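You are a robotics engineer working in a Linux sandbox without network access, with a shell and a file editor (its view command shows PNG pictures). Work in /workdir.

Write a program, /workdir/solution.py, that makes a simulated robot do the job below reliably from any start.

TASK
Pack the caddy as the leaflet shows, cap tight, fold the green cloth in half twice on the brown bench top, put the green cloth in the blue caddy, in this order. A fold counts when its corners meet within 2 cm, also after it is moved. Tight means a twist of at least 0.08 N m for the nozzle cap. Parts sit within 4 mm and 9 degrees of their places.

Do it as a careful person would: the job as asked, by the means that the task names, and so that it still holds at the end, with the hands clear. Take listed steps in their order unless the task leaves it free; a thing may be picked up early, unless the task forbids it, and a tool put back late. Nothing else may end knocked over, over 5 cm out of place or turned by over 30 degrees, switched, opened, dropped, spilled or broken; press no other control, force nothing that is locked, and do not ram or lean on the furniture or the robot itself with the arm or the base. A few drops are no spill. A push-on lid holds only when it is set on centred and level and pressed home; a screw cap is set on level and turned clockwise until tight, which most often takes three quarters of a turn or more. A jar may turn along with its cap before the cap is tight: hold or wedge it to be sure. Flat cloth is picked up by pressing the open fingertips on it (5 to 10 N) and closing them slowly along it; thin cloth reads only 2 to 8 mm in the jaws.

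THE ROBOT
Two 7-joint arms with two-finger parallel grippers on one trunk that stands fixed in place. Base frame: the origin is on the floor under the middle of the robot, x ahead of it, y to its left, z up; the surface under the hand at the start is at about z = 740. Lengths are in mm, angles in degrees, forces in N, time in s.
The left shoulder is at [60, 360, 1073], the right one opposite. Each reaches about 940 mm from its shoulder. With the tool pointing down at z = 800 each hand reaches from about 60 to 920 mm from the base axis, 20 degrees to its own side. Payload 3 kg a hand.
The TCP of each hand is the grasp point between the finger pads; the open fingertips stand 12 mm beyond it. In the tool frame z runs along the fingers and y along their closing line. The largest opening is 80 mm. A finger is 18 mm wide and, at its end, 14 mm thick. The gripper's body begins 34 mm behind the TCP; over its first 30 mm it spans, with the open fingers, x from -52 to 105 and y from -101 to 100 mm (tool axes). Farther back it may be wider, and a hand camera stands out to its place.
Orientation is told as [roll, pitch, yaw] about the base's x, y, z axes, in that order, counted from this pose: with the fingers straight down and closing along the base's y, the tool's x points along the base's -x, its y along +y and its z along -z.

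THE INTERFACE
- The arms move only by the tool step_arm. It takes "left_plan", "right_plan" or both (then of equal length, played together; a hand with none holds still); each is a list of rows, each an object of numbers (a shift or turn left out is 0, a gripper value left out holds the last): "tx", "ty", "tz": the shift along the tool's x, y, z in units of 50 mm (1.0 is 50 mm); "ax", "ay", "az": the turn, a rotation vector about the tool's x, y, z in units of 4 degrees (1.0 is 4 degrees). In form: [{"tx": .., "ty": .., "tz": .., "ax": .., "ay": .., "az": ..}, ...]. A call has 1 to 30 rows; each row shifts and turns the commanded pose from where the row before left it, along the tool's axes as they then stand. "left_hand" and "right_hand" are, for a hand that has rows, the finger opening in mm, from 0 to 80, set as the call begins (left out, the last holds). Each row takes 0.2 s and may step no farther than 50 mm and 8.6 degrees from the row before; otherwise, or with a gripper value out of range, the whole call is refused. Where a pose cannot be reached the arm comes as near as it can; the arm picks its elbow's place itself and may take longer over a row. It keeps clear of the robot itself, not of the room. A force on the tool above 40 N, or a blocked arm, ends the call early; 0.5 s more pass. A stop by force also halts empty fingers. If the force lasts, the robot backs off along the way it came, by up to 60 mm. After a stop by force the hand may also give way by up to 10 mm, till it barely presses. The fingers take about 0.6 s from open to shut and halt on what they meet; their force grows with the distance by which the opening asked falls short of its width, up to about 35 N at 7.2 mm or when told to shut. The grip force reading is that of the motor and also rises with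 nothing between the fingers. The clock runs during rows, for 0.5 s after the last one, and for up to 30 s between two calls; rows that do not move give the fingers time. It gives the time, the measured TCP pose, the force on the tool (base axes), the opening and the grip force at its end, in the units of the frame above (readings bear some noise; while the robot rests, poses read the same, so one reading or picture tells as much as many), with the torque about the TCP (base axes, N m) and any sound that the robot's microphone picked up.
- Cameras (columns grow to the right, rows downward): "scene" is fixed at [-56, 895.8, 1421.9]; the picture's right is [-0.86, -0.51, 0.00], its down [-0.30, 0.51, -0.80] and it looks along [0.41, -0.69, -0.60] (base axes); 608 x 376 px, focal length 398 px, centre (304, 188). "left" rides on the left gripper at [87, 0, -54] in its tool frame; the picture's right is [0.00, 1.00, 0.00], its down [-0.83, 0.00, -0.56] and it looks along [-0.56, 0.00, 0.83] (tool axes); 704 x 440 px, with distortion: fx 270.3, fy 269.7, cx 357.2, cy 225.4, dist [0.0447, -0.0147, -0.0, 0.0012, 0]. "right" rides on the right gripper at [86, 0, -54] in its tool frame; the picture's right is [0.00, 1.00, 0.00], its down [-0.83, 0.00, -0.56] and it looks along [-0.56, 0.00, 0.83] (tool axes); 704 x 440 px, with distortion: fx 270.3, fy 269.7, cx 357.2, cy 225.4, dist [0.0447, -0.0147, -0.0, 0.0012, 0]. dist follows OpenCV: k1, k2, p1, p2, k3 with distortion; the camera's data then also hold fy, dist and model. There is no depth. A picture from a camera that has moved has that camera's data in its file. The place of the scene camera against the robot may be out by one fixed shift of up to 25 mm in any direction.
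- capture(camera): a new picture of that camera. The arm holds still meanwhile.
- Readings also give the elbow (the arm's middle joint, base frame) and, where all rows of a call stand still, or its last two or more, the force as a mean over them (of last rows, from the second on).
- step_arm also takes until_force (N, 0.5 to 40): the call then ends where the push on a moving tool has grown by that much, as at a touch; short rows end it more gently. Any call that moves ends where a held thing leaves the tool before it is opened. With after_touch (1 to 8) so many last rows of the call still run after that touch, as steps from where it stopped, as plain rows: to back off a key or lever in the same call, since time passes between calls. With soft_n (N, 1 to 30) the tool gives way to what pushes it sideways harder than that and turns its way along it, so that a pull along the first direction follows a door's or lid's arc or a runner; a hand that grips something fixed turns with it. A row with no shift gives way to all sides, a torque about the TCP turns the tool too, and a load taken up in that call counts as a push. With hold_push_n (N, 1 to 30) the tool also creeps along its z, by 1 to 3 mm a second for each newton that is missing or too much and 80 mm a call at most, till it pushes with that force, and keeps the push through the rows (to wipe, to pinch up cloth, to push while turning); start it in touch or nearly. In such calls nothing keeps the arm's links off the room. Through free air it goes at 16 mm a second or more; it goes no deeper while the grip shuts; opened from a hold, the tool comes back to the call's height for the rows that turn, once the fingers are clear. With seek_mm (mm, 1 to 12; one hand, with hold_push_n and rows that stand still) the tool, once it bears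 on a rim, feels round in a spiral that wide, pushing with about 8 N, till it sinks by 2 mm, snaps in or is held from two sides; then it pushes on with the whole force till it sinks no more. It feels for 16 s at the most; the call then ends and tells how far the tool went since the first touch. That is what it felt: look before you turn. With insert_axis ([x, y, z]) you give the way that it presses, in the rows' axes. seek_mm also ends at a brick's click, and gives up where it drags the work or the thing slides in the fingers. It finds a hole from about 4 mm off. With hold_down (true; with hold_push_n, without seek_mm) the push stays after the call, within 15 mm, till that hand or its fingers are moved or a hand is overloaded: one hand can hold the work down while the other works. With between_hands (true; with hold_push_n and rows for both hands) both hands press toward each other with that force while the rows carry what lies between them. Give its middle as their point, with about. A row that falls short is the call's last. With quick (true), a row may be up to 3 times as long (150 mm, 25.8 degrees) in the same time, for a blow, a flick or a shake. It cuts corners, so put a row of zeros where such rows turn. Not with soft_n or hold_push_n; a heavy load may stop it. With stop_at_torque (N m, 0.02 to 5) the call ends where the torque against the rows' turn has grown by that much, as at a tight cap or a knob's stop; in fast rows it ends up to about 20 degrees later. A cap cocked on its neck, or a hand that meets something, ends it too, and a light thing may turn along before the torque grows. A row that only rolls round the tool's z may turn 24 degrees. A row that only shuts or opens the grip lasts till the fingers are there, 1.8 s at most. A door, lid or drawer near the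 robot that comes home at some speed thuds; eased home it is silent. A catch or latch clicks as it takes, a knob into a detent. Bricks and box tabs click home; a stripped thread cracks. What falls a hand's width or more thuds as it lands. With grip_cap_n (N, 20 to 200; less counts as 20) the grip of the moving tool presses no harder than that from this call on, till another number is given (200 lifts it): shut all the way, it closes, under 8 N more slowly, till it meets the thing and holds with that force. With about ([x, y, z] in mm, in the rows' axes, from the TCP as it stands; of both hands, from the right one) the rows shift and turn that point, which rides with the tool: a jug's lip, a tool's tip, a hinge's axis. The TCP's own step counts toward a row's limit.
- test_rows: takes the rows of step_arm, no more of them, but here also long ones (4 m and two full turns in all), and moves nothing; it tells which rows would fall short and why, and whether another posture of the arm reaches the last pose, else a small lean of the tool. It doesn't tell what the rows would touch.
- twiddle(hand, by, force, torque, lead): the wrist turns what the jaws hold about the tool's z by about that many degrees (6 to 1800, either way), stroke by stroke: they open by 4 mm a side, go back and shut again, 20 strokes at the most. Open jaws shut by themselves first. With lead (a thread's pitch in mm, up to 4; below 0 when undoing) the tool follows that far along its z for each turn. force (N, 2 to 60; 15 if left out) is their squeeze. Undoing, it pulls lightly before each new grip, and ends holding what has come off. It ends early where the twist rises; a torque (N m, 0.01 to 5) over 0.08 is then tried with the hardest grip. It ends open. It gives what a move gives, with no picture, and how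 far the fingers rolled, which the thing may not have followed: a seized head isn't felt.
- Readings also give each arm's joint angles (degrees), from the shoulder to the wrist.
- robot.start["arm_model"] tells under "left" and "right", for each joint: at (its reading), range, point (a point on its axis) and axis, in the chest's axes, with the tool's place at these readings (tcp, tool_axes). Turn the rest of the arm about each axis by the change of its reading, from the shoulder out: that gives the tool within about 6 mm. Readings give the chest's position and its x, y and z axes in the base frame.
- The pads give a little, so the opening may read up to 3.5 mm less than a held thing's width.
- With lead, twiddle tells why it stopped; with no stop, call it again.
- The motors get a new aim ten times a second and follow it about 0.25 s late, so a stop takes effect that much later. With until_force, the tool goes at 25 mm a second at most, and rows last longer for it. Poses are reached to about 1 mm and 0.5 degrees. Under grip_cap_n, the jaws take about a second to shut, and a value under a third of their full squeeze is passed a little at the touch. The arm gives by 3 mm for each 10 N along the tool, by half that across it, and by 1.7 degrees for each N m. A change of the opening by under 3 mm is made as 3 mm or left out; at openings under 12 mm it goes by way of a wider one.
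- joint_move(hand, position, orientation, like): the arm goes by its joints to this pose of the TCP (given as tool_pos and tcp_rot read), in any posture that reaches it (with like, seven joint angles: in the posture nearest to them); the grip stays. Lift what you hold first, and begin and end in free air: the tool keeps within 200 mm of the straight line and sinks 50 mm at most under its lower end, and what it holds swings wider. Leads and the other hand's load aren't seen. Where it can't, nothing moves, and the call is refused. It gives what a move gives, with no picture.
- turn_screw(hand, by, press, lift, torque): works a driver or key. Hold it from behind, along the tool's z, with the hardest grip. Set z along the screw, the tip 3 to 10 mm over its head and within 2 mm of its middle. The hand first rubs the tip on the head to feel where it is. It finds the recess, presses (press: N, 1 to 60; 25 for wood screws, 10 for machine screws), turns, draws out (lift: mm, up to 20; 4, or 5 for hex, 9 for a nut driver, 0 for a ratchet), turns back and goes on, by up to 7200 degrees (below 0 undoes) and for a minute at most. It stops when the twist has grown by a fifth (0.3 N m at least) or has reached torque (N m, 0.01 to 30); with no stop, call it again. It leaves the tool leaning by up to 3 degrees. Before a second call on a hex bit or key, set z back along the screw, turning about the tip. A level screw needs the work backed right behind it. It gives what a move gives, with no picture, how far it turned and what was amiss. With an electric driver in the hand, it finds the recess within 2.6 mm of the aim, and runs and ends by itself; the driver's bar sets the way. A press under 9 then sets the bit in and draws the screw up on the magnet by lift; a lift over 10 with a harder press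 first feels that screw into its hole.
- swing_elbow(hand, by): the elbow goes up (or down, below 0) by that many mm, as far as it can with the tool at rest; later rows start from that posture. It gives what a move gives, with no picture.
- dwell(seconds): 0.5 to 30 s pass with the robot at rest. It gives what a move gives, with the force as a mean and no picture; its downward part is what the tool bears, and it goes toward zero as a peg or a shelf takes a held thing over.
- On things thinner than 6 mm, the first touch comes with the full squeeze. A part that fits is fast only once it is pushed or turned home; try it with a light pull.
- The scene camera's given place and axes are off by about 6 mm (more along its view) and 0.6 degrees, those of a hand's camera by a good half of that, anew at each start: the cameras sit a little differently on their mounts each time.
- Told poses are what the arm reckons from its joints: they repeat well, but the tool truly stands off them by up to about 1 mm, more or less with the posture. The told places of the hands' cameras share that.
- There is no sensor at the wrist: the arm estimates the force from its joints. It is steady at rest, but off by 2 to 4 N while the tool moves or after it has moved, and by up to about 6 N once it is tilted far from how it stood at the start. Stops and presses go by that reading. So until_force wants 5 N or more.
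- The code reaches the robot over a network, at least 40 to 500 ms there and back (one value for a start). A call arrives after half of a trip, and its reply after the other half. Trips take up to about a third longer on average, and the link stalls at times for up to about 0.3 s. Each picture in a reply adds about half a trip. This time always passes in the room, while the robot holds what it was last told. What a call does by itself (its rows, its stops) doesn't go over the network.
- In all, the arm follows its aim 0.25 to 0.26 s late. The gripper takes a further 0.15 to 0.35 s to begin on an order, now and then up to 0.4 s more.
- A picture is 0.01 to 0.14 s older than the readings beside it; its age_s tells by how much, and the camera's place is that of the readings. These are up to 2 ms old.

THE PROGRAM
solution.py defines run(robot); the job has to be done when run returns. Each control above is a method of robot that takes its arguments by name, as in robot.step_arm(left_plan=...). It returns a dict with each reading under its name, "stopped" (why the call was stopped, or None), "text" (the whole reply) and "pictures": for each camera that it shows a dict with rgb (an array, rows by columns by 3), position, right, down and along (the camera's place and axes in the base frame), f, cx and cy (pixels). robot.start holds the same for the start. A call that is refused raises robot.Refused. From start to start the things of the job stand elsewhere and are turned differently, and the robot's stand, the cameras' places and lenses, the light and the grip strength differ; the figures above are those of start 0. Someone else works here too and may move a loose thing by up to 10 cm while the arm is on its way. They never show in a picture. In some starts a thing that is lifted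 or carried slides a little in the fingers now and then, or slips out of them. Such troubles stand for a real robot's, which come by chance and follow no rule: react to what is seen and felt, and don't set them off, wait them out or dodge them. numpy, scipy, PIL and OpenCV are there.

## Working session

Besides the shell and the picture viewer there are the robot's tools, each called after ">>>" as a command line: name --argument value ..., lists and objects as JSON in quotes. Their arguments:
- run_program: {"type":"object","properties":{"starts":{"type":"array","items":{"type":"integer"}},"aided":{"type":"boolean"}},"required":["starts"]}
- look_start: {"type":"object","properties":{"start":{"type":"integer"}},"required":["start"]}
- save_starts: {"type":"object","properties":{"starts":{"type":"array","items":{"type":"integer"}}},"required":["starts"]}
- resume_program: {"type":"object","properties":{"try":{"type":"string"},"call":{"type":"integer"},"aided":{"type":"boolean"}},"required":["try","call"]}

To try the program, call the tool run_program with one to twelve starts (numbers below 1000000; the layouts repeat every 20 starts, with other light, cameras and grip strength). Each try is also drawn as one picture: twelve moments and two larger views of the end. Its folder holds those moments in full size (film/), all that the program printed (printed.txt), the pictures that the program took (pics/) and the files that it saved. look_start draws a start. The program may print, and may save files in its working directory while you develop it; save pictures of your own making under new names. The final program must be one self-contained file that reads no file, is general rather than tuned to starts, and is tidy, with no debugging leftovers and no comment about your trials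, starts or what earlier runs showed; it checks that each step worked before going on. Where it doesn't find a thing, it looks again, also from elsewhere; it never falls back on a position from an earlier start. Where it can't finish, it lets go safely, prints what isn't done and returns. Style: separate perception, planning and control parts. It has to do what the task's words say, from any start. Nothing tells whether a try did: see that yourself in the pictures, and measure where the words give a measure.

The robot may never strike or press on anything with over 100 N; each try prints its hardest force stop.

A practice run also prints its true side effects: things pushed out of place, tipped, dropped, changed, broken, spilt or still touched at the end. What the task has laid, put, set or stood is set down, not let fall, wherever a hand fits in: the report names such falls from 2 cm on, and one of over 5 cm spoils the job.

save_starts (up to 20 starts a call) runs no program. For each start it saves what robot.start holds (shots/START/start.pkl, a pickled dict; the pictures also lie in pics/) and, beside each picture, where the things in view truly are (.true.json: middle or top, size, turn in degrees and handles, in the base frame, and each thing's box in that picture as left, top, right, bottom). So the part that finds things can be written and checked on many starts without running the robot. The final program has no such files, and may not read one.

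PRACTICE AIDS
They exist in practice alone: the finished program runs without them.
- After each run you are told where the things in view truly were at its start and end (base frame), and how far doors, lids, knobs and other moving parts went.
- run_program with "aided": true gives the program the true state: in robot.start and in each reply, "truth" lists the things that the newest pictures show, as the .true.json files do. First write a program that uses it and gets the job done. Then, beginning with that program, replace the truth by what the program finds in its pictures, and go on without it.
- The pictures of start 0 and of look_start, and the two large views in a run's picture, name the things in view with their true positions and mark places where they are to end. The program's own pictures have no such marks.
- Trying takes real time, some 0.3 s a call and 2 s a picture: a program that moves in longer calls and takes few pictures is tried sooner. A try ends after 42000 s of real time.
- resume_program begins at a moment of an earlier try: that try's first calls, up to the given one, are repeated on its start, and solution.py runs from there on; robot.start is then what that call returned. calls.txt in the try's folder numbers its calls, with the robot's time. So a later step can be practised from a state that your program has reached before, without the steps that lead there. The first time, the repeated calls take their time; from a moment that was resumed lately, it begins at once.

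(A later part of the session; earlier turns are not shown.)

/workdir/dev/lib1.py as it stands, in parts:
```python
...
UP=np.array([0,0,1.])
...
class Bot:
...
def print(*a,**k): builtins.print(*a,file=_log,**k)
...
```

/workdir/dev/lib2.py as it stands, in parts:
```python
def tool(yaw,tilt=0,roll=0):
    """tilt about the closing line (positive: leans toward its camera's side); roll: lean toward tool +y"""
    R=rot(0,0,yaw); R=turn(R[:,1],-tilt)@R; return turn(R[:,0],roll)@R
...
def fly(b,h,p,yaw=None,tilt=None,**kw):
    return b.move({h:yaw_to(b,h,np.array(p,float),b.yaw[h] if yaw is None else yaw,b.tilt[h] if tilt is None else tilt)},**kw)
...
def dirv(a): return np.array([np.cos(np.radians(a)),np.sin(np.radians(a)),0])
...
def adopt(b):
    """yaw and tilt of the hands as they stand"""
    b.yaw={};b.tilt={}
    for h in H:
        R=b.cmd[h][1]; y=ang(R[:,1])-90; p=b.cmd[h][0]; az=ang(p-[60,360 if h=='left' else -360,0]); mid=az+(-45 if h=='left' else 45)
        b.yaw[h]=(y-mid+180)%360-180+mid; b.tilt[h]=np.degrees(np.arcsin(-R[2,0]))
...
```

>>> run_program --starts '[0]' --aided true

```text
start 0: the program ran to its end; ended at 145 s after 504 calls; force stops 0; side effects: none; picture: runs/017_start0/film.png
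truly, at the start (base frame, mm): square bottle middle [741.0, -323.0, 795.0], turned -169.0 degrees; round brush middle [453.0, -270.0, 808.0], turned -90.0 degrees; flat pencil middle [407.0, -270.0, 806.0], turned -90.0 degrees; clamp pad middle [301.0, -324.0, 770.0], turned -11.0 degrees; clamp pad middle [604.0, -280.0, 770.0], turned -74.0 degrees; nozzle cap middle [601.0, -163.0, 755.0], turned -84.0 degrees; green cloth middle [484.0, 323.0, 741.0], its own corners [[299.0, 512.0, 741.0], [262.0, 192.0, 741.0], [662.0, 142.0, 741.0], [698.0, 462.0, 741.0]], 100% lying open; brown bench top top [595.0, 135.0, 740.0], turned -90.0 degrees; blue caddy top [420.0, -25.0, 746.0], turned -90.0 degrees; tip block middle [563.0, -390.0, 760.0], turned -90.0 degrees; root block middle [578.0, -465.0, 757.0], turned -90.0 degrees; green rib middle [371.0, -372.0, 761.0], turned -90.0 degrees; blue caddy middle [420.0, -60.0, 761.0], turned -90.0 degrees; leaflet middle [793.0, -24.0, 873.0], turned -90.0 degrees; black rib middle [366.0, -409.0, 761.0], turned -90.0 degrees; hinge bracket middle [548.0, -520.0, 754.0], turned -90.0 degrees
truly, at the end (base frame, mm): square bottle middle [741.0, -323.0, 795.0], turned -169.0 degrees; round brush middle [453.0, -270.0, 808.0], turned -90.0 degrees; flat pencil middle [407.0, -270.0, 806.0], turned -90.0 degrees; clamp pad middle [301.0, -324.0, 770.0], turned -11.0 degrees; clamp pad middle [604.0, -280.0, 770.0], turned -74.0 degrees; nozzle cap middle [601.0, -163.0, 755.0], turned -84.0 degrees; green cloth middle [484.0, 323.0, 741.0], its own corners [[299.0, 512.0, 741.0], [262.0, 192.0, 741.0], [662.0, 142.0, 741.0], [698.0, 462.0, 741.0]], 100% lying open; brown bench top top [595.0, 135.0, 740.0], turned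 -90.0 degrees; blue caddy top [420.0, -25.0, 746.0], turned -90.0 degrees; clamp screw middle [587.0, 648.0, 831.0], turned -90.0 degrees; blue caddy middle [420.0, -60.0, 761.0], turned -90.0 degrees; upright c-clamp middle [570.0, 648.0, 793.0], turned -90.0 degrees; clamp screw middle [587.0, 723.0, 831.0], turned -90.0 degrees; upright c-clamp middle [570.0, 723.0, 793.0], turned -90.0 degrees; star knob middle [455.0, 680.0, 750.0], turned -90.0 degrees; iron weight middle [355.0, 675.0, 770.0], turned -90.0 degrees
```

```bash
cd /workdir; grep -v "^t " runs/017*/log.txt | cut -c1-330
```

```text
RES left s 1 p 25 psi -75 150:JJooo 250:JJooo 350:TTooo 450:Toooo
    left hand would fall short: row 7, 8, 9 (row 7: joint 4 at its end (1 is at the shoulder); short by 78.0 mm and 19.0 degrees; no clear posture reaches the last pose from here; it does with the tool turned by [-9.0, 9.0, -27.0] degrees about the base axes)
RES left s 1 p 25 psi -45 150:TTTJJ 250:JJTTJ 350:JJJoo 450:JJooo
RES left s 1 p 25 psi 0 150:TTooo 250:JJToo 350:JTJJJ 450:TJJJJ
RES left s 1 p 25 psi 45 150:Toooo 250:Joooo 350:JTooo 450:TJToo
RES left s 1 p 45 psi -75 150:JJooo 250:JJooo 350:TTooo 450:Toooo
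    left hand would fall short: row 7, 8, 9 (row 7: joint 4 at its end (1 is at the shoulder); short by 78.0 mm and 19.0 degrees; no clear posture reaches the last pose from here; it does with the tool turned by [-15.0, 15.0, -21.0] degrees about the base axes)
RES left s 1 p 45 psi -45 150:TTJoo 250:JJToo 350:JJJoo 450:JJooo
RES left s 1 p 45 psi 0 150:TTooo 250:JJooo 350:JTJJJ 450:TJJTo
RES left s 1 p 45 psi 45 150:Toooo 250:Joooo 350:JTooo 450:TJooo
RES left s -1 p 25 psi -75 150:Toooo 250:Joooo 350:Joooo 450:ooooo
    left hand would fall short: row 4, 5, 6 (row 4: joint 4 at its end (1 is at the shoulder); short by 78.0 mm and 19.0 degrees; no clear posture reaches the last pose from here)
RES left s -1 p 25 psi -45 150:TJJoo 250:JTToo 350:JJooo 450:Joooo
RES left s -1 p 25 psi 0 150:TTTTT 250:JTTTJ 350:JTJJJ 450:JJTTo
RES left s -1 p 25 psi 45 150:TJJJJ 250:JJJJJ 350:JTToo 450:JTToJ
RES left s -1 p 45 psi -75 150:ooooo 250:Joooo 350:Joooo 450:ooooo
    left hand would fall short: row 4, 5, 6 (row 4: joint 4 at its end (1 is at the shoulder); short by 78.0 mm and 19.0 degrees; no clear posture reaches the last pose from here; it does with the tool turned by [-15.0, 15.0, -21.0] degrees about the base axes)
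RES left s -1 p 45 psi -45 150:JJJoo 250:JJooo 350:JJooo 450:Joooo
RES left s -1 p 45 psi 0 150:TTooo 250:JToTo 350:JTJJJ 450:JTooo
RES left s -1 p 45 psi 45 150:TJJJJ 250:JJJJJ 350:Joooo 450:JTooo
RES right s 1 p 25 psi 75 -25:ooooo 50:Joooo 125:Joooo
    right hand would fall short: row 6, 7 (row 6: the arm would meet the robot's body; short by 59.0 mm and 24.0 degrees; no clear posture reaches the last pose from here)
RES right s 1 p 25 psi 45 -25:TJJJJ 50:TTTJJ 125:JJTTJ
RES right s 1 p 25 psi 0 -25:JTTTT 50:TTTTT 125:TTTTJ
RES right s 1 p 45 psi 75 -25:ooooo 50:ooooo 125:ooooo
    right hand would fall short: row 6, 7 (row 6: the arm would meet the robot's body; short by 37.0 mm and 7.0 degrees; no clear posture reaches the last pose from here; it does with the tool turned by [-21.0, 21.0, 0.0] degrees about the base axes)
RES right s 1 p 45 psi 45 -25:TTJoo 50:TTooo 125:JTooo
RES right s 1 p 45 psi 0 -25:JTooo 50:TTToo 125:TTTTT
RES right s -1 p 25 psi 75 -25:TJJJo 50:JJJJJ 125:JJJJJ
    right hand would fall short: row 8, 9 (row 8: the arm would meet the robot's body; short by 41.0 mm and 17.0 degrees; no clear posture reaches the last pose from here; it does with the tool turned by [-9.0, 21.0, 19.0] degrees about the base axes)
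RES right s -1 p 25 psi 45 -25:TJJJJ 50:ToJJJ 125:ToooJ
RES right s -1 p 25 psi 0 -25:TTToo 50:TTToo 125:TTToo
RES right s -1 p 45 psi 75 -25:ooooo 50:ooooo 125:ooooo
    right hand would fall short: row 8, 9 (row 8: the arm would meet the robot's body; short by 20.0 mm and 4.0 degrees; no clear posture reaches the last pose from here; it does with the tool turned by [-21.0, 21.0, 0.0] degrees about the base axes)
RES right s -1 p 45 psi 45 -25:ToJoo 50:Toooo 125:Toooo
RES right s -1 p 45 psi 0 -25:TTooo 50:TTooo 125:TTooo
```

```bash
cd /workdir; cat >> dev/lib2.py <<'E'
def edge_pose(psi,p,s):
    z=dirv(psi)*np.cos(np.radians(p))-UP*np.sin(np.radians(p)); y=s*(dirv(psi)*np.sin(np.radians(p))+UP*np.cos(np.radians(p)))
    return np.array([np.cross(y,z),y,z]).T
E
cat > dev/e15.py <<'E'
def run(robot):
    b=Bot(robot); adopt(b)
    for h,o,sg in (('right','left',1),('left','right',-1)):
        fly(b,o,[500,-500 if o=='right' else 600,1000],0); fly(b,h,[500,300 if h=='left' else -100,950],0)
        for s,psi,p,lean in ((1,75,45,45),(1,75,35,45),(1,85,35,45),(1,75,45,25),(1,75,35,60),(-1,75,45,15),(-1,60,45,15),(-1,75,35,15)):
            line=[]
            for cx,cy in ((420,-60),(470,-110),(470,-210),(570,-60),(520,-160),(620,-160)):
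                x=cx-165-15; y=cy+250+(170 if h=='left' else 0); xs=max(400,cx-135)
                R=edge_pose(psi*sg,p,s*sg); yaw=(psi-90*s)*sg; Rh=tool(-90*s*sg,-lean*s); xa=max(x+100,450)
                w=[(np.array([xa,y,900.]),tool(yaw*k/3)) for k in (1,2,3)]+[(np.array([xa,y,850.]),R),(np.array([x,y,850.]),R),(np.array([x,y,745.]),R),(np.array([x+20,y,810.]),R),(np.array([xs,y,900.]),Rh),(np.array([xs,y,1080.]),Rh),(np.array([xs+175,y,900.]),Rh),(np.array([xs,y,760.]),Rh)]
                res='ok'
                for k in range(4,len(w)+1):
                    if k==4:
                        rows,_=b.rows({h:w},step=400,turn=100); r=robot.test_rows(**{h+'_plan':rows[h]})
                        if not any('fall short' in k for k in r): break
                        t=r['text']; res='n%d '%len(rows[h])+re.sub(r'left hand would fall short: |right hand would fall short: | \(1 is at the shoulder\)|no clear posture.*|the arm would meet|at its end','',t)[:75]; break
                print('RES',h,(s,psi,p,lean),(cx,cy),res) if res!='ok' else line.append((cx,cy))
            print('OK ',h,(s,psi,p,lean),line)
E
cat dev/lib1.py dev/lib2.py dev/e15.py > solution.py
```

```text
(no output)
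```

>>> run_program --starts '[0]' --aided true

```text
start 0: the program ran to its end; ended at 38 s after 100 calls; force stops 0; side effects: none; picture: runs/018_start0/film.png
truly, at the start (base frame, mm): square bottle middle [741.0, -323.0, 795.0], turned -169.0 degrees; round brush middle [453.0, -270.0, 808.0], turned -90.0 degrees; flat pencil middle [407.0, -270.0, 806.0], turned -90.0 degrees; clamp pad middle [301.0, -324.0, 770.0], turned -11.0 degrees; clamp pad middle [604.0, -280.0, 770.0], turned -74.0 degrees; nozzle cap middle [601.0, -163.0, 755.0], turned -84.0 degrees; green cloth middle [484.0, 323.0, 741.0], its own corners [[299.0, 512.0, 741.0], [262.0, 192.0, 741.0], [662.0, 142.0, 741.0], [698.0, 462.0, 741.0]], 100% lying open; brown bench top top [595.0, 135.0, 740.0], turned -90.0 degrees; blue caddy top [420.0, -25.0, 746.0], turned -90.0 degrees; tip block middle [563.0, -390.0, 760.0], turned -90.0 degrees; root block middle [578.0, -465.0, 757.0], turned -90.0 degrees; green rib middle [371.0, -372.0, 761.0], turned -90.0 degrees; blue caddy middle [420.0, -60.0, 761.0], turned -90.0 degrees; leaflet middle [793.0, -24.0, 873.0], turned -90.0 degrees; black rib middle [366.0, -409.0, 761.0], turned -90.0 degrees; hinge bracket middle [548.0, -520.0, 754.0], turned -90.0 degrees
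truly, at the end (base frame, mm): square bottle middle [741.0, -323.0, 795.0], turned -169.0 degrees; round brush middle [453.0, -270.0, 808.0], turned -90.0 degrees; flat pencil middle [407.0, -270.0, 806.0], turned -90.0 degrees; clamp pad middle [301.0, -324.0, 770.0], turned -11.0 degrees; clamp pad middle [604.0, -280.0, 770.0], turned -74.0 degrees; nozzle cap middle [601.0, -163.0, 755.0], turned -84.0 degrees; green cloth middle [484.0, 323.0, 741.0], its own corners [[299.0, 512.0, 741.0], [262.0, 192.0, 741.0], [662.0, 142.0, 741.0], [698.0, 462.0, 741.0]], 100% lying open; brown bench top top [595.0, 135.0, 740.0], turned -90.0 degrees; blue caddy top [420.0, -25.0, 746.0], turned -90.0 degrees; root block middle [578.0, -465.0, 757.0], turned -90.0 degrees; hinge bracket middle [548.0, -520.0, 754.0], turned -90.0 degrees; hinge bracket middle [548.0, -566.0, 754.0], turned -90.0 degrees; tip block middle [563.0, -390.0, 760.0], turned -90.0 degrees; blue rib middle [369.0, -483.0, 761.0], turned -90.0 degrees; red rib middle [377.0, -446.0, 761.0], turned -90.0 degrees; white rib middle [364.0, -520.0, 761.0], turned -90.0 degrees
```

```bash
cd /workdir; grep -v "^t " runs/018*/log.txt | cut -c1-150
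```

```text
OK  right (1, 75, 45, 45) [(420, -60), (470, -110), (470, -210), (570, -60), (520, -160), (620, -160)]
RES right (1, 75, 35, 45) (420, -60) n11 row 6, 7 (row 6:  the robot's body; short by 53.0 mm and 0.0 degrees; anoth
OK  right (1, 75, 35, 45) [(470, -110), (470, -210), (570, -60), (520, -160), (620, -160)]
OK  right (1, 85, 35, 45) [(420, -60), (470, -110), (470, -210), (570, -60), (520, -160), (620, -160)]
OK  right (1, 75, 45, 25) [(420, -60), (470, -110), (470, -210), (570, -60), (520, -160), (620, -160)]
RES right (1, 75, 35, 60) (420, -60) n11 row 6, 7 (row 6:  the robot's body; short by 53.0 mm and 0.0 degrees; anoth
OK  right (1, 75, 35, 60) [(470, -110), (470, -210), (570, -60), (520, -160), (620, -160)]
OK  right (-1, 75, 45, 15) [(420, -60), (470, -110), (470, -210), (570, -60), (520, -160), (620, -160)]
RES right (-1, 60, 45, 15) (420, -60) n11 row 6 (row 6:  the robot's body; short by 9.0 mm and 0.0 degrees; another p
OK  right (-1, 60, 45, 15) [(470, -110), (470, -210), (570, -60), (520, -160), (620, -160)]
RES right (-1, 75, 35, 15) (420, -60) n11 row 6 (row 6: joint 2, 5 ; short by 36.0 mm and 1.0 degrees; another postur
RES right (-1, 75, 35, 15) (470, -110) n11 row 6 (row 6: joint 2, 5 ; short by 25.0 mm and 1.0 degrees; another postur
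RES right (-1, 75, 35, 15) (470, -210) n11 row 6 (row 6: joint 2, 5 ; short by 36.0 mm and 1.0 degrees; another postur
OK  right (-1, 75, 35, 15) [(570, -60), (520, -160), (620, -160)]
RES left (1, 75, 45, 45) (420, -60) n11 row 5, 6, 7, 8 (row 5: joint 4 ; short by 72.0 mm and 0.0 degrees; another 
RES left (1, 75, 45, 45) (470, -110) n11 row 5, 6 (row 5: joint 4 ; short by 39.0 mm and 0.0 degrees; another postur
OK  left (1, 75, 45, 45) [(470, -210), (570, -60), (520, -160), (620, -160)]
RES left (1, 75, 35, 45) (420, -60) n11 row 5, 6, 7 (row 5: joint 4 ; short by 53.0 mm and 0.0 degrees; another pos
RES left (1, 75, 35, 45) (470, -110) n11 row 5 (row 5: joint 4 ; short by 27.0 mm and 0.0 degrees; another posture o
RES left (1, 75, 35, 45) (470, -210) n11 row 9, 10, 11 (row 9: joint 5, 6 ; short by 136.0 mm and 0.0 degrees; anoth
OK  left (1, 75, 35, 45) [(570, -60), (520, -160), (620, -160)]
RES left (1, 85, 35, 45) (420, -60) n11 row 6, 7 (row 6:  the robot's body; short by 86.0 mm and 0.0 degrees; anoth
RES left (1, 85, 35, 45) (470, -210) n11 row 5 (row 5: joint 4 ; short by 13.0 mm and 0.0 degrees; another posture o
OK  left (1, 85, 35, 45) [(470, -110), (570, -60), (520, -160), (620, -160)]
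RES left (1, 75, 45, 25) (420, -60) n11 row 5, 6, 7, 8 (row 5: joint 4 ; short by 72.0 mm and 0.0 degrees; another 
RES left (1, 75, 45, 25) (470, -110) n11 row 5, 6 (row 5: joint 4 ; short by 39.0 mm and 0.0 degrees; another postur
OK  left (1, 75, 45, 25) [(470, -210), (570, -60), (520, -160), (620, -160)]
RES left (1, 75, 35, 60) (420, -60) n11 row 5, 6, 7 (row 5: joint 4 ; short by 53.0 mm and 0.0 degrees; another pos
RES left (1, 75, 35, 60) (470, -110) n11 row 5 (row 5: joint 4 ; short by 27.0 mm and 0.0 degrees; another posture o
OK  left (1, 75, 35, 60) [(470, -210), (570, -60), (520, -160), (620, -160)]
RES left (-1, 75, 45, 15) (420, -60) n11 row 5, 6, 7, 8, 9, 10 (row 5:  the robot's body; short by 109.0 mm and 0.0 
RES left (-1, 75, 45, 15) (470, -110) n11 row 5, 6, 7, 8, 9, 10 (row 5:  the robot's body; short by 80.0 mm and 0.0 d
RES left (-1, 75, 45, 15) (470, -210) n11 row 5, 9, 10, 11 (row 5:  the robot's body; short by 40.0 mm and 0.0 degree
RES left (-1, 75, 45, 15) (520, -160) n11 row 5, 6 (row 5: joint 4, 7 ; short by 33.0 mm and 0.0 degrees; another pos
OK  left (-1, 75, 45, 15) [(570, -60), (620, -160)]
RES left (-1, 60, 45, 15) (420, -60) n11 row 5, 6, 7, 8 (row 5: joint 4, 7 ; short by 144.0 mm and 0.0 degrees; anot
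RES left (-1, 60, 45, 15) (470, -110) n11 row 5, 6, 7, 8 (row 5: joint 4, 7 ; short by 104.0 mm and 0.0 degrees; anot
RES left (-1, 60, 45, 15) (470, -210) n11 row 5, 6, 7, 8, 9, 10, 11 (row 5:  the robot's body; short by 54.0 mm and 0
RES left (-1, 60, 45, 15) (520, -160) n11 row 5, 8, 9, 10, 11 (row 5:  the robot's body; short by 9.0 mm and 0.0 degr
OK  left (-1, 60, 45, 15) [(570, -60), (620, -160)]
RES left (-1, 75, 35, 15) (420, -60) n11 row 5, 6, 7, 8, 9, 10 (row 5:  the robot's body; short by 91.0 mm and 0.0 d
RES left (-1, 75, 35, 15) (470, -110) n11 row 5, 6, 7, 8, 9, 10 (row 5:  the robot's body; short by 70.0 mm and 0.0 d
RES left (-1, 75, 35, 15) (470, -210) n11 row 5, 6, 7, 8, 9, 10, 11 (row 5: joint 4, 7 ; short by 82.0 mm and 0.0 deg
RES left (-1, 75, 35, 15) (520, -160) n11 row 5, 6, 8, 9, 10 (row 5: joint 4 ; short by 35.0 mm and 0.0 degrees; anot
OK  left (-1, 75, 35, 15) [(570, -60), (620, -160)]
```

```bash
cd /workdir; echo ------; cat dev/lib1.py
```

```text
------
import numpy as np, cv2, pickle, os, re, time
from scipy.spatial.transform import Rotation as Rot
np.set_printoptions(precision=1,suppress=True,linewidth=200)
R0=np.diag([-1.,1,-1])
def rot(r,p,y): return Rot.from_euler('xyz',[r,p,y],degrees=True).as_matrix()@R0
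def rpy(R): return Rot.from_matrix(R@R0).as_euler('xyz',degrees=True)
def turn(axis,deg): a=np.array(axis,float); return Rot.from_rotvec(a/np.linalg.norm(a)*np.radians(deg)).as_matrix()
def unit(v): v=np.array(v,float); return v/np.linalg.norm(v)
UP=np.array([0,0,1.])
H=('left','right')
def start_no():
    m=re.search(r'start(\d+)',os.getcwd()); return int(m.group(1)) if m else -1
class Bot:
    def __init__(s,robot):
        s.r=robot; s.last=robot.start; s.cmd={h:s.pose(h) for h in H}; s.t0=time.time()
    def pose(s,h): return np.array(s.last[h+'_tool_pos'],float), rot(*s.last[h+'_tcp_rot'])
    def rows(s,ways,step=45,turn=8):
        cur={h:s.cmd[h] for h in ways}; out={h:[] for h in ways}
        for k in range(len(next(iter(ways.values())))):
            n=1; rv={}
            for h in ways:
                p,R=cur[h]; q,Q=ways[h][k]; rv[h]=Rot.from_matrix(R.T@Q).as_rotvec()
                n=int(max(n,np.ceil(np.linalg.norm(q-p)/step),np.ceil(np.degrees(np.linalg.norm(rv[h]))/turn)))
            for h in ways:
                p,R=cur[h]; q,Q=ways[h][k]; d=(q-p)/n; dR=Rot.from_rotvec(rv[h]/n).as_matrix()
                for i in range(n):
                    t=R.T@d/50; a=np.degrees(rv[h]/n)/4
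                    out[h].append(dict(zip(('tx','ty','tz','ax','ay','az'),map(float,[*t,*a])))); R=R@dR
                cur[h]=(np.array(q,float),Q)
        return out,cur
    def move(s,ways,step=45,turn=8,grip=None,rest=0,**kw):
        rows,cur=s.rows(ways,step,turn)
        for h in rows: rows[h]+=[{}]*rest
        for i in range(0,len(next(iter(rows.values()))),30):
            a={h+'_plan':rows[h][i:i+30] for h in rows}
            if grip is not None: a.update({h+'_hand':grip for h in rows})
            s.last=s.r.step_arm(**a,**kw)
            if s.last['stopped']: break
        for h in rows:
            p=s.pose(h); err=p[0]-cur[h][0]
            s.cmd[h]=p if s.last['stopped'] or 'hold_push_n' in kw or np.linalg.norm(err)>4 else cur[h]
            s.show(h,err)
        if s.last['stopped']: print('   STOP',s.last['stopped'][:150])
        ex=[l for l in s.last['text'].split('\n') if not re.match(r'(left_|right_|time|chest|stopped|left joints|right joints)',l)]
        ex=[l for l in ex if not l.startswith('stops so far')]
        if ex: print('   TXT',ex)
        return s.last
    def go(s,h,p,R=None,**kw): return s.move({h:[(np.array(p,float),s.cmd[h][1] if R is None else R)]},**kw)
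    def shift(s,hs,d,**kw): return s.move({h:[(s.cmd[h][0]+d,s.cmd[h][1])] for h in hs},**kw)
    def grip(s,hs,w,n=1,**kw): return s.move({h:[s.cmd[h]]*n for h in hs},grip=w,**kw)
    def sync(s,r):
        s.last=r; s.cmd={h:s.pose(h) for h in H}
        print('   TXT',[l for l in r['text'].split('\n') if not re.match(r'(left_|right_|time|chest|left joints|right joints)',l)])
    def show(s,h,err=None):
        l=s.last
        print('t',l['time'],'(%d)'%(time.time()-s.t0),h[0],l[h+'_tool_pos'],l[h+'_tcp_rot'],'e',err,'F',l[h+'_ft_force'],'w',l[h+'_grip_width'],l[h+'_finger_force'],'q',np.round(l[h+'_joint angles']).astype(int))
    def snap(s,cam,name):
        r=s.r.capture(camera=cam)
        pic=r['pictures'][cam]
        pickle.dump(dict(pic=pic,truth=r.get('truth'),last={k:v for k,v in s.last.items() if k!='pictures'}),open(name+'.pkl','wb'))
        cv2.imwrite(name+'.png',pic['rgb'][...,::-1]); return r
def find(truth,name):
    if isinstance(truth,dict): truth=truth.get('things',truth)
    return [t for t in truth if t['name']==name]
CAM=np.array([[0,1,0],[-.8285,0,-.56],[-.56,0,.8285]]).T
def look_at(cam,target):
    cam=np.array(cam,float); a=unit(np.array(target,float)-cam)
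    r=unit(np.cross(UP,a)); d=np.cross(a,r)
    u,_,v=np.linalg.svd(np.array([r,d,a]).T@CAM.T); R=u@v
    return cam-R@np.array([87,0,-54.]),R
def cloth(r,tag=''):
    t=find(r['truth'],'green cloth')
    if not t: return None
    t=t[0]; c=np.array(t['own_corners'])
    print('CLOTH',tag,c.astype(int).tolist(),'top',t['top_z'],'open',t['lies_open'],'outline',np.array(t['corners'])[:,:2].astype(int).tolist())
    return c
_log=open('log.txt','a',buffering=1)
import builtins
def print(*a,**k): builtins.print(*a,file=_log,**k)
def press(b,hs,F):
    """press the open fingertips on the cloth in small steps"""
    f0={h:np.array(b.last[h+'_ft_force']) for h in hs}; t0={h:np.array(b.last[h+'_wrist_torque']) for h in hs}
    for i in range(10):
        f={h:b.last[h+'_ft_force'][2]-f0[h][2] for h in hs}
        print('   press',{h:(round(f[h],1),np.round(np.array(b.last[h+'_wrist_torque'])-t0[h],2).tolist(),round(b.cmd[h][0][2],1)) for h in hs})
        if all(f[h]>F-1.5 for h in hs): break
        b.move({h:[(b.cmd[h][0]-UP*(0 if f[h]>F-1.5 else np.clip((F-f[h])/7,0.4,1.2)),b.cmd[h][1])] for h in hs},rest=1)
```

```bash
cd /workdir; cat dev/lib2.py; echo -------; cat dev/e15.py; echo ------; cat dev/geo.py; echo -----; cat dev/mont.py; cat dev/mont2.py
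```

```text
def tool(yaw,tilt=0,roll=0):
    """tilt about the closing line (positive: leans toward its camera's side); roll: lean toward tool +y"""
    R=rot(0,0,yaw); R=turn(R[:,1],-tilt)@R; return turn(R[:,0],roll)@R
def yaw_to(b,h,p,yaw,tilt=0):
    y0,t0=b.yaw[h],b.tilt[h]; p0=b.cmd[h][0]; b.yaw[h]=yaw; b.tilt[h]=tilt
    return [(p0+(p-p0)*k/6,tool(y0+(yaw-y0)*k/6,t0+(tilt-t0)*k/6)) for k in range(1,7)]
def fly(b,h,p,yaw=None,tilt=None,**kw):
    return b.move({h:yaw_to(b,h,np.array(p,float),b.yaw[h] if yaw is None else yaw,b.tilt[h] if tilt is None else tilt)},**kw)
def touch(b,hs):
    for h in hs: b.go(h,b.cmd[h][0]-UP*25,step=1.5,until_force=5)
def pinch(b,spots,tag,op=40,F=7,z0=762,shut=0,**kw):
    hs=list(spots)
    b.move({h:yaw_to(b,h,np.array([*spots[h][0][:2],850.]),*spots[h][1:]) for h in hs},grip=op)
    b.move({h:[(np.array([*spots[h][0][:2],z]),b.cmd[h][1]) for z in (z0+20,z0)] for h in hs})
    touch(b,hs)
    b.grip(hs,shut,n=4,hold_push_n=F,**kw)
    print('PINCH',tag,[b.last[h+'_grip_width'] for h in hs])
def pair(b,poses,**kw):
    d=b.cmd['left'][0]-b.cmd['right'][0]; W=np.linalg.norm(d[:2]); a0=np.degrees(np.arctan2(d[1],d[0]))
    p0=b.cmd['right'][0]; ways={h:[] for h in H}; R={h:b.cmd[h][1] for h in H}; ap=a0
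    for p,a in poses:
        p=np.array(p,float); n=int(max(1,np.ceil(abs(a-ap)/5)))
        for k in range(1,n+1):
            q=p0+(p-p0)*k/n; ak=ap+(a-ap)*k/n; T=turn(UP,ak-a0)
            ways['right'].append((q,T@R['right'])); ways['left'].append((q+turn(UP,ak)@[W,0,0],T@R['left']))
        p0,ap=p,a
    for h in H: b.yaw[h]+=ap-a0
    b.move(ways,**kw)
def heading(b):
    d=b.cmd['left'][0]-b.cmd['right'][0]; return np.degrees(np.arctan2(d[1],d[0]))
def dirv(a): return np.array([np.cos(np.radians(a)),np.sin(np.radians(a)),0])
def ang(v): return np.degrees(np.arctan2(v[1],v[0]))
def mirror(P,Q):
    P=np.array(P)[:,:2]; Q=np.array(Q)[:,:2]; o=(P.mean(0)+Q.mean(0))/2
    zp=(P-o)@[1,1j]; zq=(Q-o)@[1,1j]; a=np.angle((zp*zq).sum())/2; n=np.array([-np.sin(a),np.cos(a),0])
    return np.array([*o,741]),n*np.sign(n[:2]@(Q-P).mean(0))
def spread(c): return round(np.linalg.norm(c[:,None]-c[None],axis=2).max(),1)
def see(b,tag,cams=('right',)):
    for c in cams: r=b.snap(c,tag+c[0])
    b.truth=r['truth']; return cloth(r,tag)
def state(b,tag):
    t=find(b.last['truth'],'green cloth')
    if not t: print('ST',tag,'unseen'); return
    c=np.array(t[0]['own_corners']); print('ST',tag,c.astype(int).tolist(),'spread',spread(c),'w',[b.last[h+'_grip_width'] for h in H]); return c
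def adopt(b):
    """yaw and tilt of the hands as they stand"""
    b.yaw={};b.tilt={}
    for h in H:
        R=b.cmd[h][1]; y=ang(R[:,1])-90; p=b.cmd[h][0]; az=ang(p-[60,360 if h=='left' else -360,0]); mid=az+(-45 if h=='left' else 45)
        b.yaw[h]=(y-mid+180)%360-180+mid; b.tilt[h]=np.degrees(np.arcsin(-R[2,0]))
def lay(b,hs,out,L,end,lean=8,zend=25,floor=740,drag=10,step=20):
    """hanging cloth of length L below the TCP; the first hand ends at end"""
    end=np.array([*end[:2],0.]); ax=np.cross(UP,out); start=end-out*(L-15+drag)
    off={h:(b.cmd[h][0]-b.cmd[hs[0]][0])*[1,1,0] for h in hs}; R={h:b.cmd[h][1] for h in hs}
    pts=[(-25,L+22,0),(15,L-8,0),(L*.5+drag/2,L*.5+8,lean/2),(L-42+drag,zend+22,lean),(L-15+drag,zend,lean)]
    b.move({h:[(start+out*s+UP*(floor+z)+off[h],turn(ax,t)@R[h]) for s,z,t in pts] for h in hs},step=step)
    return R
def letgo(b,hs,out,R,op=60):
    b.grip(hs,op,n=2)
    b.move({h:[(b.cmd[h][0]+out*5+UP*30,b.cmd[h][1]),(b.cmd[h][0]+out*5+UP*110,R[h])] for h in hs})
def edge_pose(psi,p,s):
    z=dirv(psi)*np.cos(np.radians(p))-UP*np.sin(np.radians(p)); y=s*(dirv(psi)*np.sin(np.radians(p))+UP*np.cos(np.radians(p)))
    return np.array([np.cross(y,z),y,z]).T
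-------
def run(robot):
    b=Bot(robot); adopt(b)
    for h,o,sg in (('right','left',1),('left','right',-1)):
        fly(b,o,[500,-500 if o=='right' else 600,1000],0); fly(b,h,[500,300 if h=='left' else -100,950],0)
        for s,psi,p,lean in ((1,75,45,45),(1,75,35,45),(1,85,35,45),(1,75,45,25),(1,75,35,60),(-1,75,45,15),(-1,60,45,15),(-1,75,35,15)):
            line=[]
            for cx,cy in ((420,-60),(470,-110),(470,-210),(570,-60),(520,-160),(620,-160)):
                x=cx-165-15; y=cy+250+(170 if h=='left' else 0); xs=max(400,cx-135)
                R=edge_pose(psi*sg,p,s*sg); yaw=(psi-90*s)*sg; Rh=tool(-90*s*sg,-lean*s); xa=max(x+100,450)
                w=[(np.array([xa,y,900.]),tool(yaw*k/3)) for k in (1,2,3)]+[(np.array([xa,y,850.]),R),(np.array([x,y,850.]),R),(np.array([x,y,745.]),R),(np.array([x+20,y,810.]),R),(np.array([xs,y,900.]),Rh),(np.array([xs,y,1080.]),Rh),(np.array([xs+175,y,900.]),Rh),(np.array([xs,y,760.]),Rh)]
                res='ok'
                for k in range(4,len(w)+1):
                    if k==4:
                        rows,_=b.rows({h:w},step=400,turn=100); r=robot.test_rows(**{h+'_plan':rows[h]})
                        if not any('fall short' in k for k in r): break
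                        t=r['text']; res='n%d '%len(rows[h])+re.sub(r'left hand would fall short: |right hand would fall short: | \(1 is at the shoulder\)|no clear posture.*|the arm would meet|at its end','',t)[:75]; break
                print('RES',h,(s,psi,p,lean),(cx,cy),res) if res!='ok' else line.append((cx,cy))
            print('OK ',h,(s,psi,p,lean),line)
------
import numpy as np,cv2,pickle
from scipy.spatial.transform import Rotation as Rot
def proj(pic,P):
    P=np.asarray(P,float); d=P-np.array(pic['position']); z=d@np.array(pic['along'])
    x=d@np.array(pic['right'])/z; y=d@np.array(pic['down'])/z
    k1,k2,p1,p2,k3=pic.get('dist',[0]*5); r=x*x+y*y; g=1+k1*r+k2*r*r+k3*r**3
    return np.stack([pic['cx']+pic['f']*(x*g+2*p1*x*y+p2*(r+2*x*x)),pic['cy']+pic.get('fy',pic['f'])*(y*g+p1*(r+2*y*y)+2*p2*x*y)],-1)
def ortho(pic,o,u,v,ur,vr,s,grid=10):
    U=np.arange(ur[0],ur[1],1/s); V=np.arange(vr[1],vr[0],-1/s)
    P=np.array(o,float)+U[None,:,None]*np.array(u,float)+V[:,None,None]*np.array(v,float)
    m=proj(pic,P).astype(np.float32); im=cv2.remap(pic['rgb'][...,::-1],m[...,0],m[...,1],cv2.INTER_CUBIC)
    if grid:
        for a in range(int(np.ceil(ur[0]/grid))*grid,int(ur[1]),grid):
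            for b in range(int(np.ceil(vr[0]/grid))*grid,int(vr[1]),grid):
                c=(int((a-ur[0])*s),int((vr[1]-b)*s)); cv2.circle(im,c,2 if a%(5*grid)==0 and b%(5*grid)==0 else 1,(0,0,255) if a%(5*grid)==0 or b%(5*grid)==0 else (0,255,0),-1)
        for a in range(int(np.ceil(ur[0]/grid/5))*grid*5,int(ur[1]),grid*5): cv2.putText(im,str(a),(int((a-ur[0])*s),12),0,.45,(0,255,255),1)
        for b in range(int(np.ceil(vr[0]/grid/5))*grid*5,int(vr[1]),grid*5): cv2.putText(im,str(b),(0,int((vr[1]-b)*s)),0,.45,(0,255,255),1)
    return im
def load(f): return pickle.load(open(f,'rb'))
-----
import sys,cv2,numpy as np,glob,os
# mont.py dir cols scale names...
d=sys.argv[1]
if d=='last': d=sorted(glob.glob('/workdir/runs/*'))[-1]
elif not os.path.isdir(d): d=glob.glob('/workdir/runs/%s*'%d)[0]
cols=int(sys.argv[2]); sc=float(sys.argv[3]); ims=[]
for n in sys.argv[4:]:
    fs=sorted(glob.glob(os.path.join(d,n+'.png')))
    for f in fs:
        im=cv2.imread(f)
        if im.shape[:2]==(440,704): im=im[::-1,::-1]
        im=cv2.resize(im,(int(704*sc),int(440*sc)),interpolation=cv2.INTER_AREA)
        cv2.putText(im,os.path.basename(f)[:-4],(4,16),0,0.55,(0,255,255),2); ims.append(im)
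while len(ims)%cols: ims.append(np.zeros_like(ims[0]))
cv2.imwrite('/workdir/dev/v.png',np.vstack([np.hstack(ims[i:i+cols]) for i in range(0,len(ims),cols)]))
import sys,cv2,numpy as np,glob,os
# mont2.py cols scale crop(x0,x1,y0,y1 or -) globs...
cols=int(sys.argv[1]); sc=float(sys.argv[2]); ims=[]
for g in sys.argv[4:]:
    for f in sorted(glob.glob('/workdir/runs/'+g+'.png')):
        im=cv2.imread(f)
        if im.shape[:2]==(440,704): im=im[::-1,::-1]
        if sys.argv[3]!='-': a=list(map(int,sys.argv[3].split(','))); im=im[a[2]:a[3],a[0]:a[1]]
        im=cv2.resize(im,None,fx=sc,fy=sc,interpolation=cv2.INTER_AREA if sc<1 else cv2.INTER_CUBIC)
        if ims: im=cv2.resize(im,ims[0].shape[1::-1])
        cv2.putText(im,f.split('start')[-1][:-4],(4,16),0,0.55,(0,255,255),2); ims.append(im)
while len(ims)%cols: ims.append(np.zeros_like(ims[0]))
cv2.imwrite('/workdir/dev/v.png',np.vstack([np.hstack(ims[i:i+cols]) for i in range(0,len(ims),cols)]))
```

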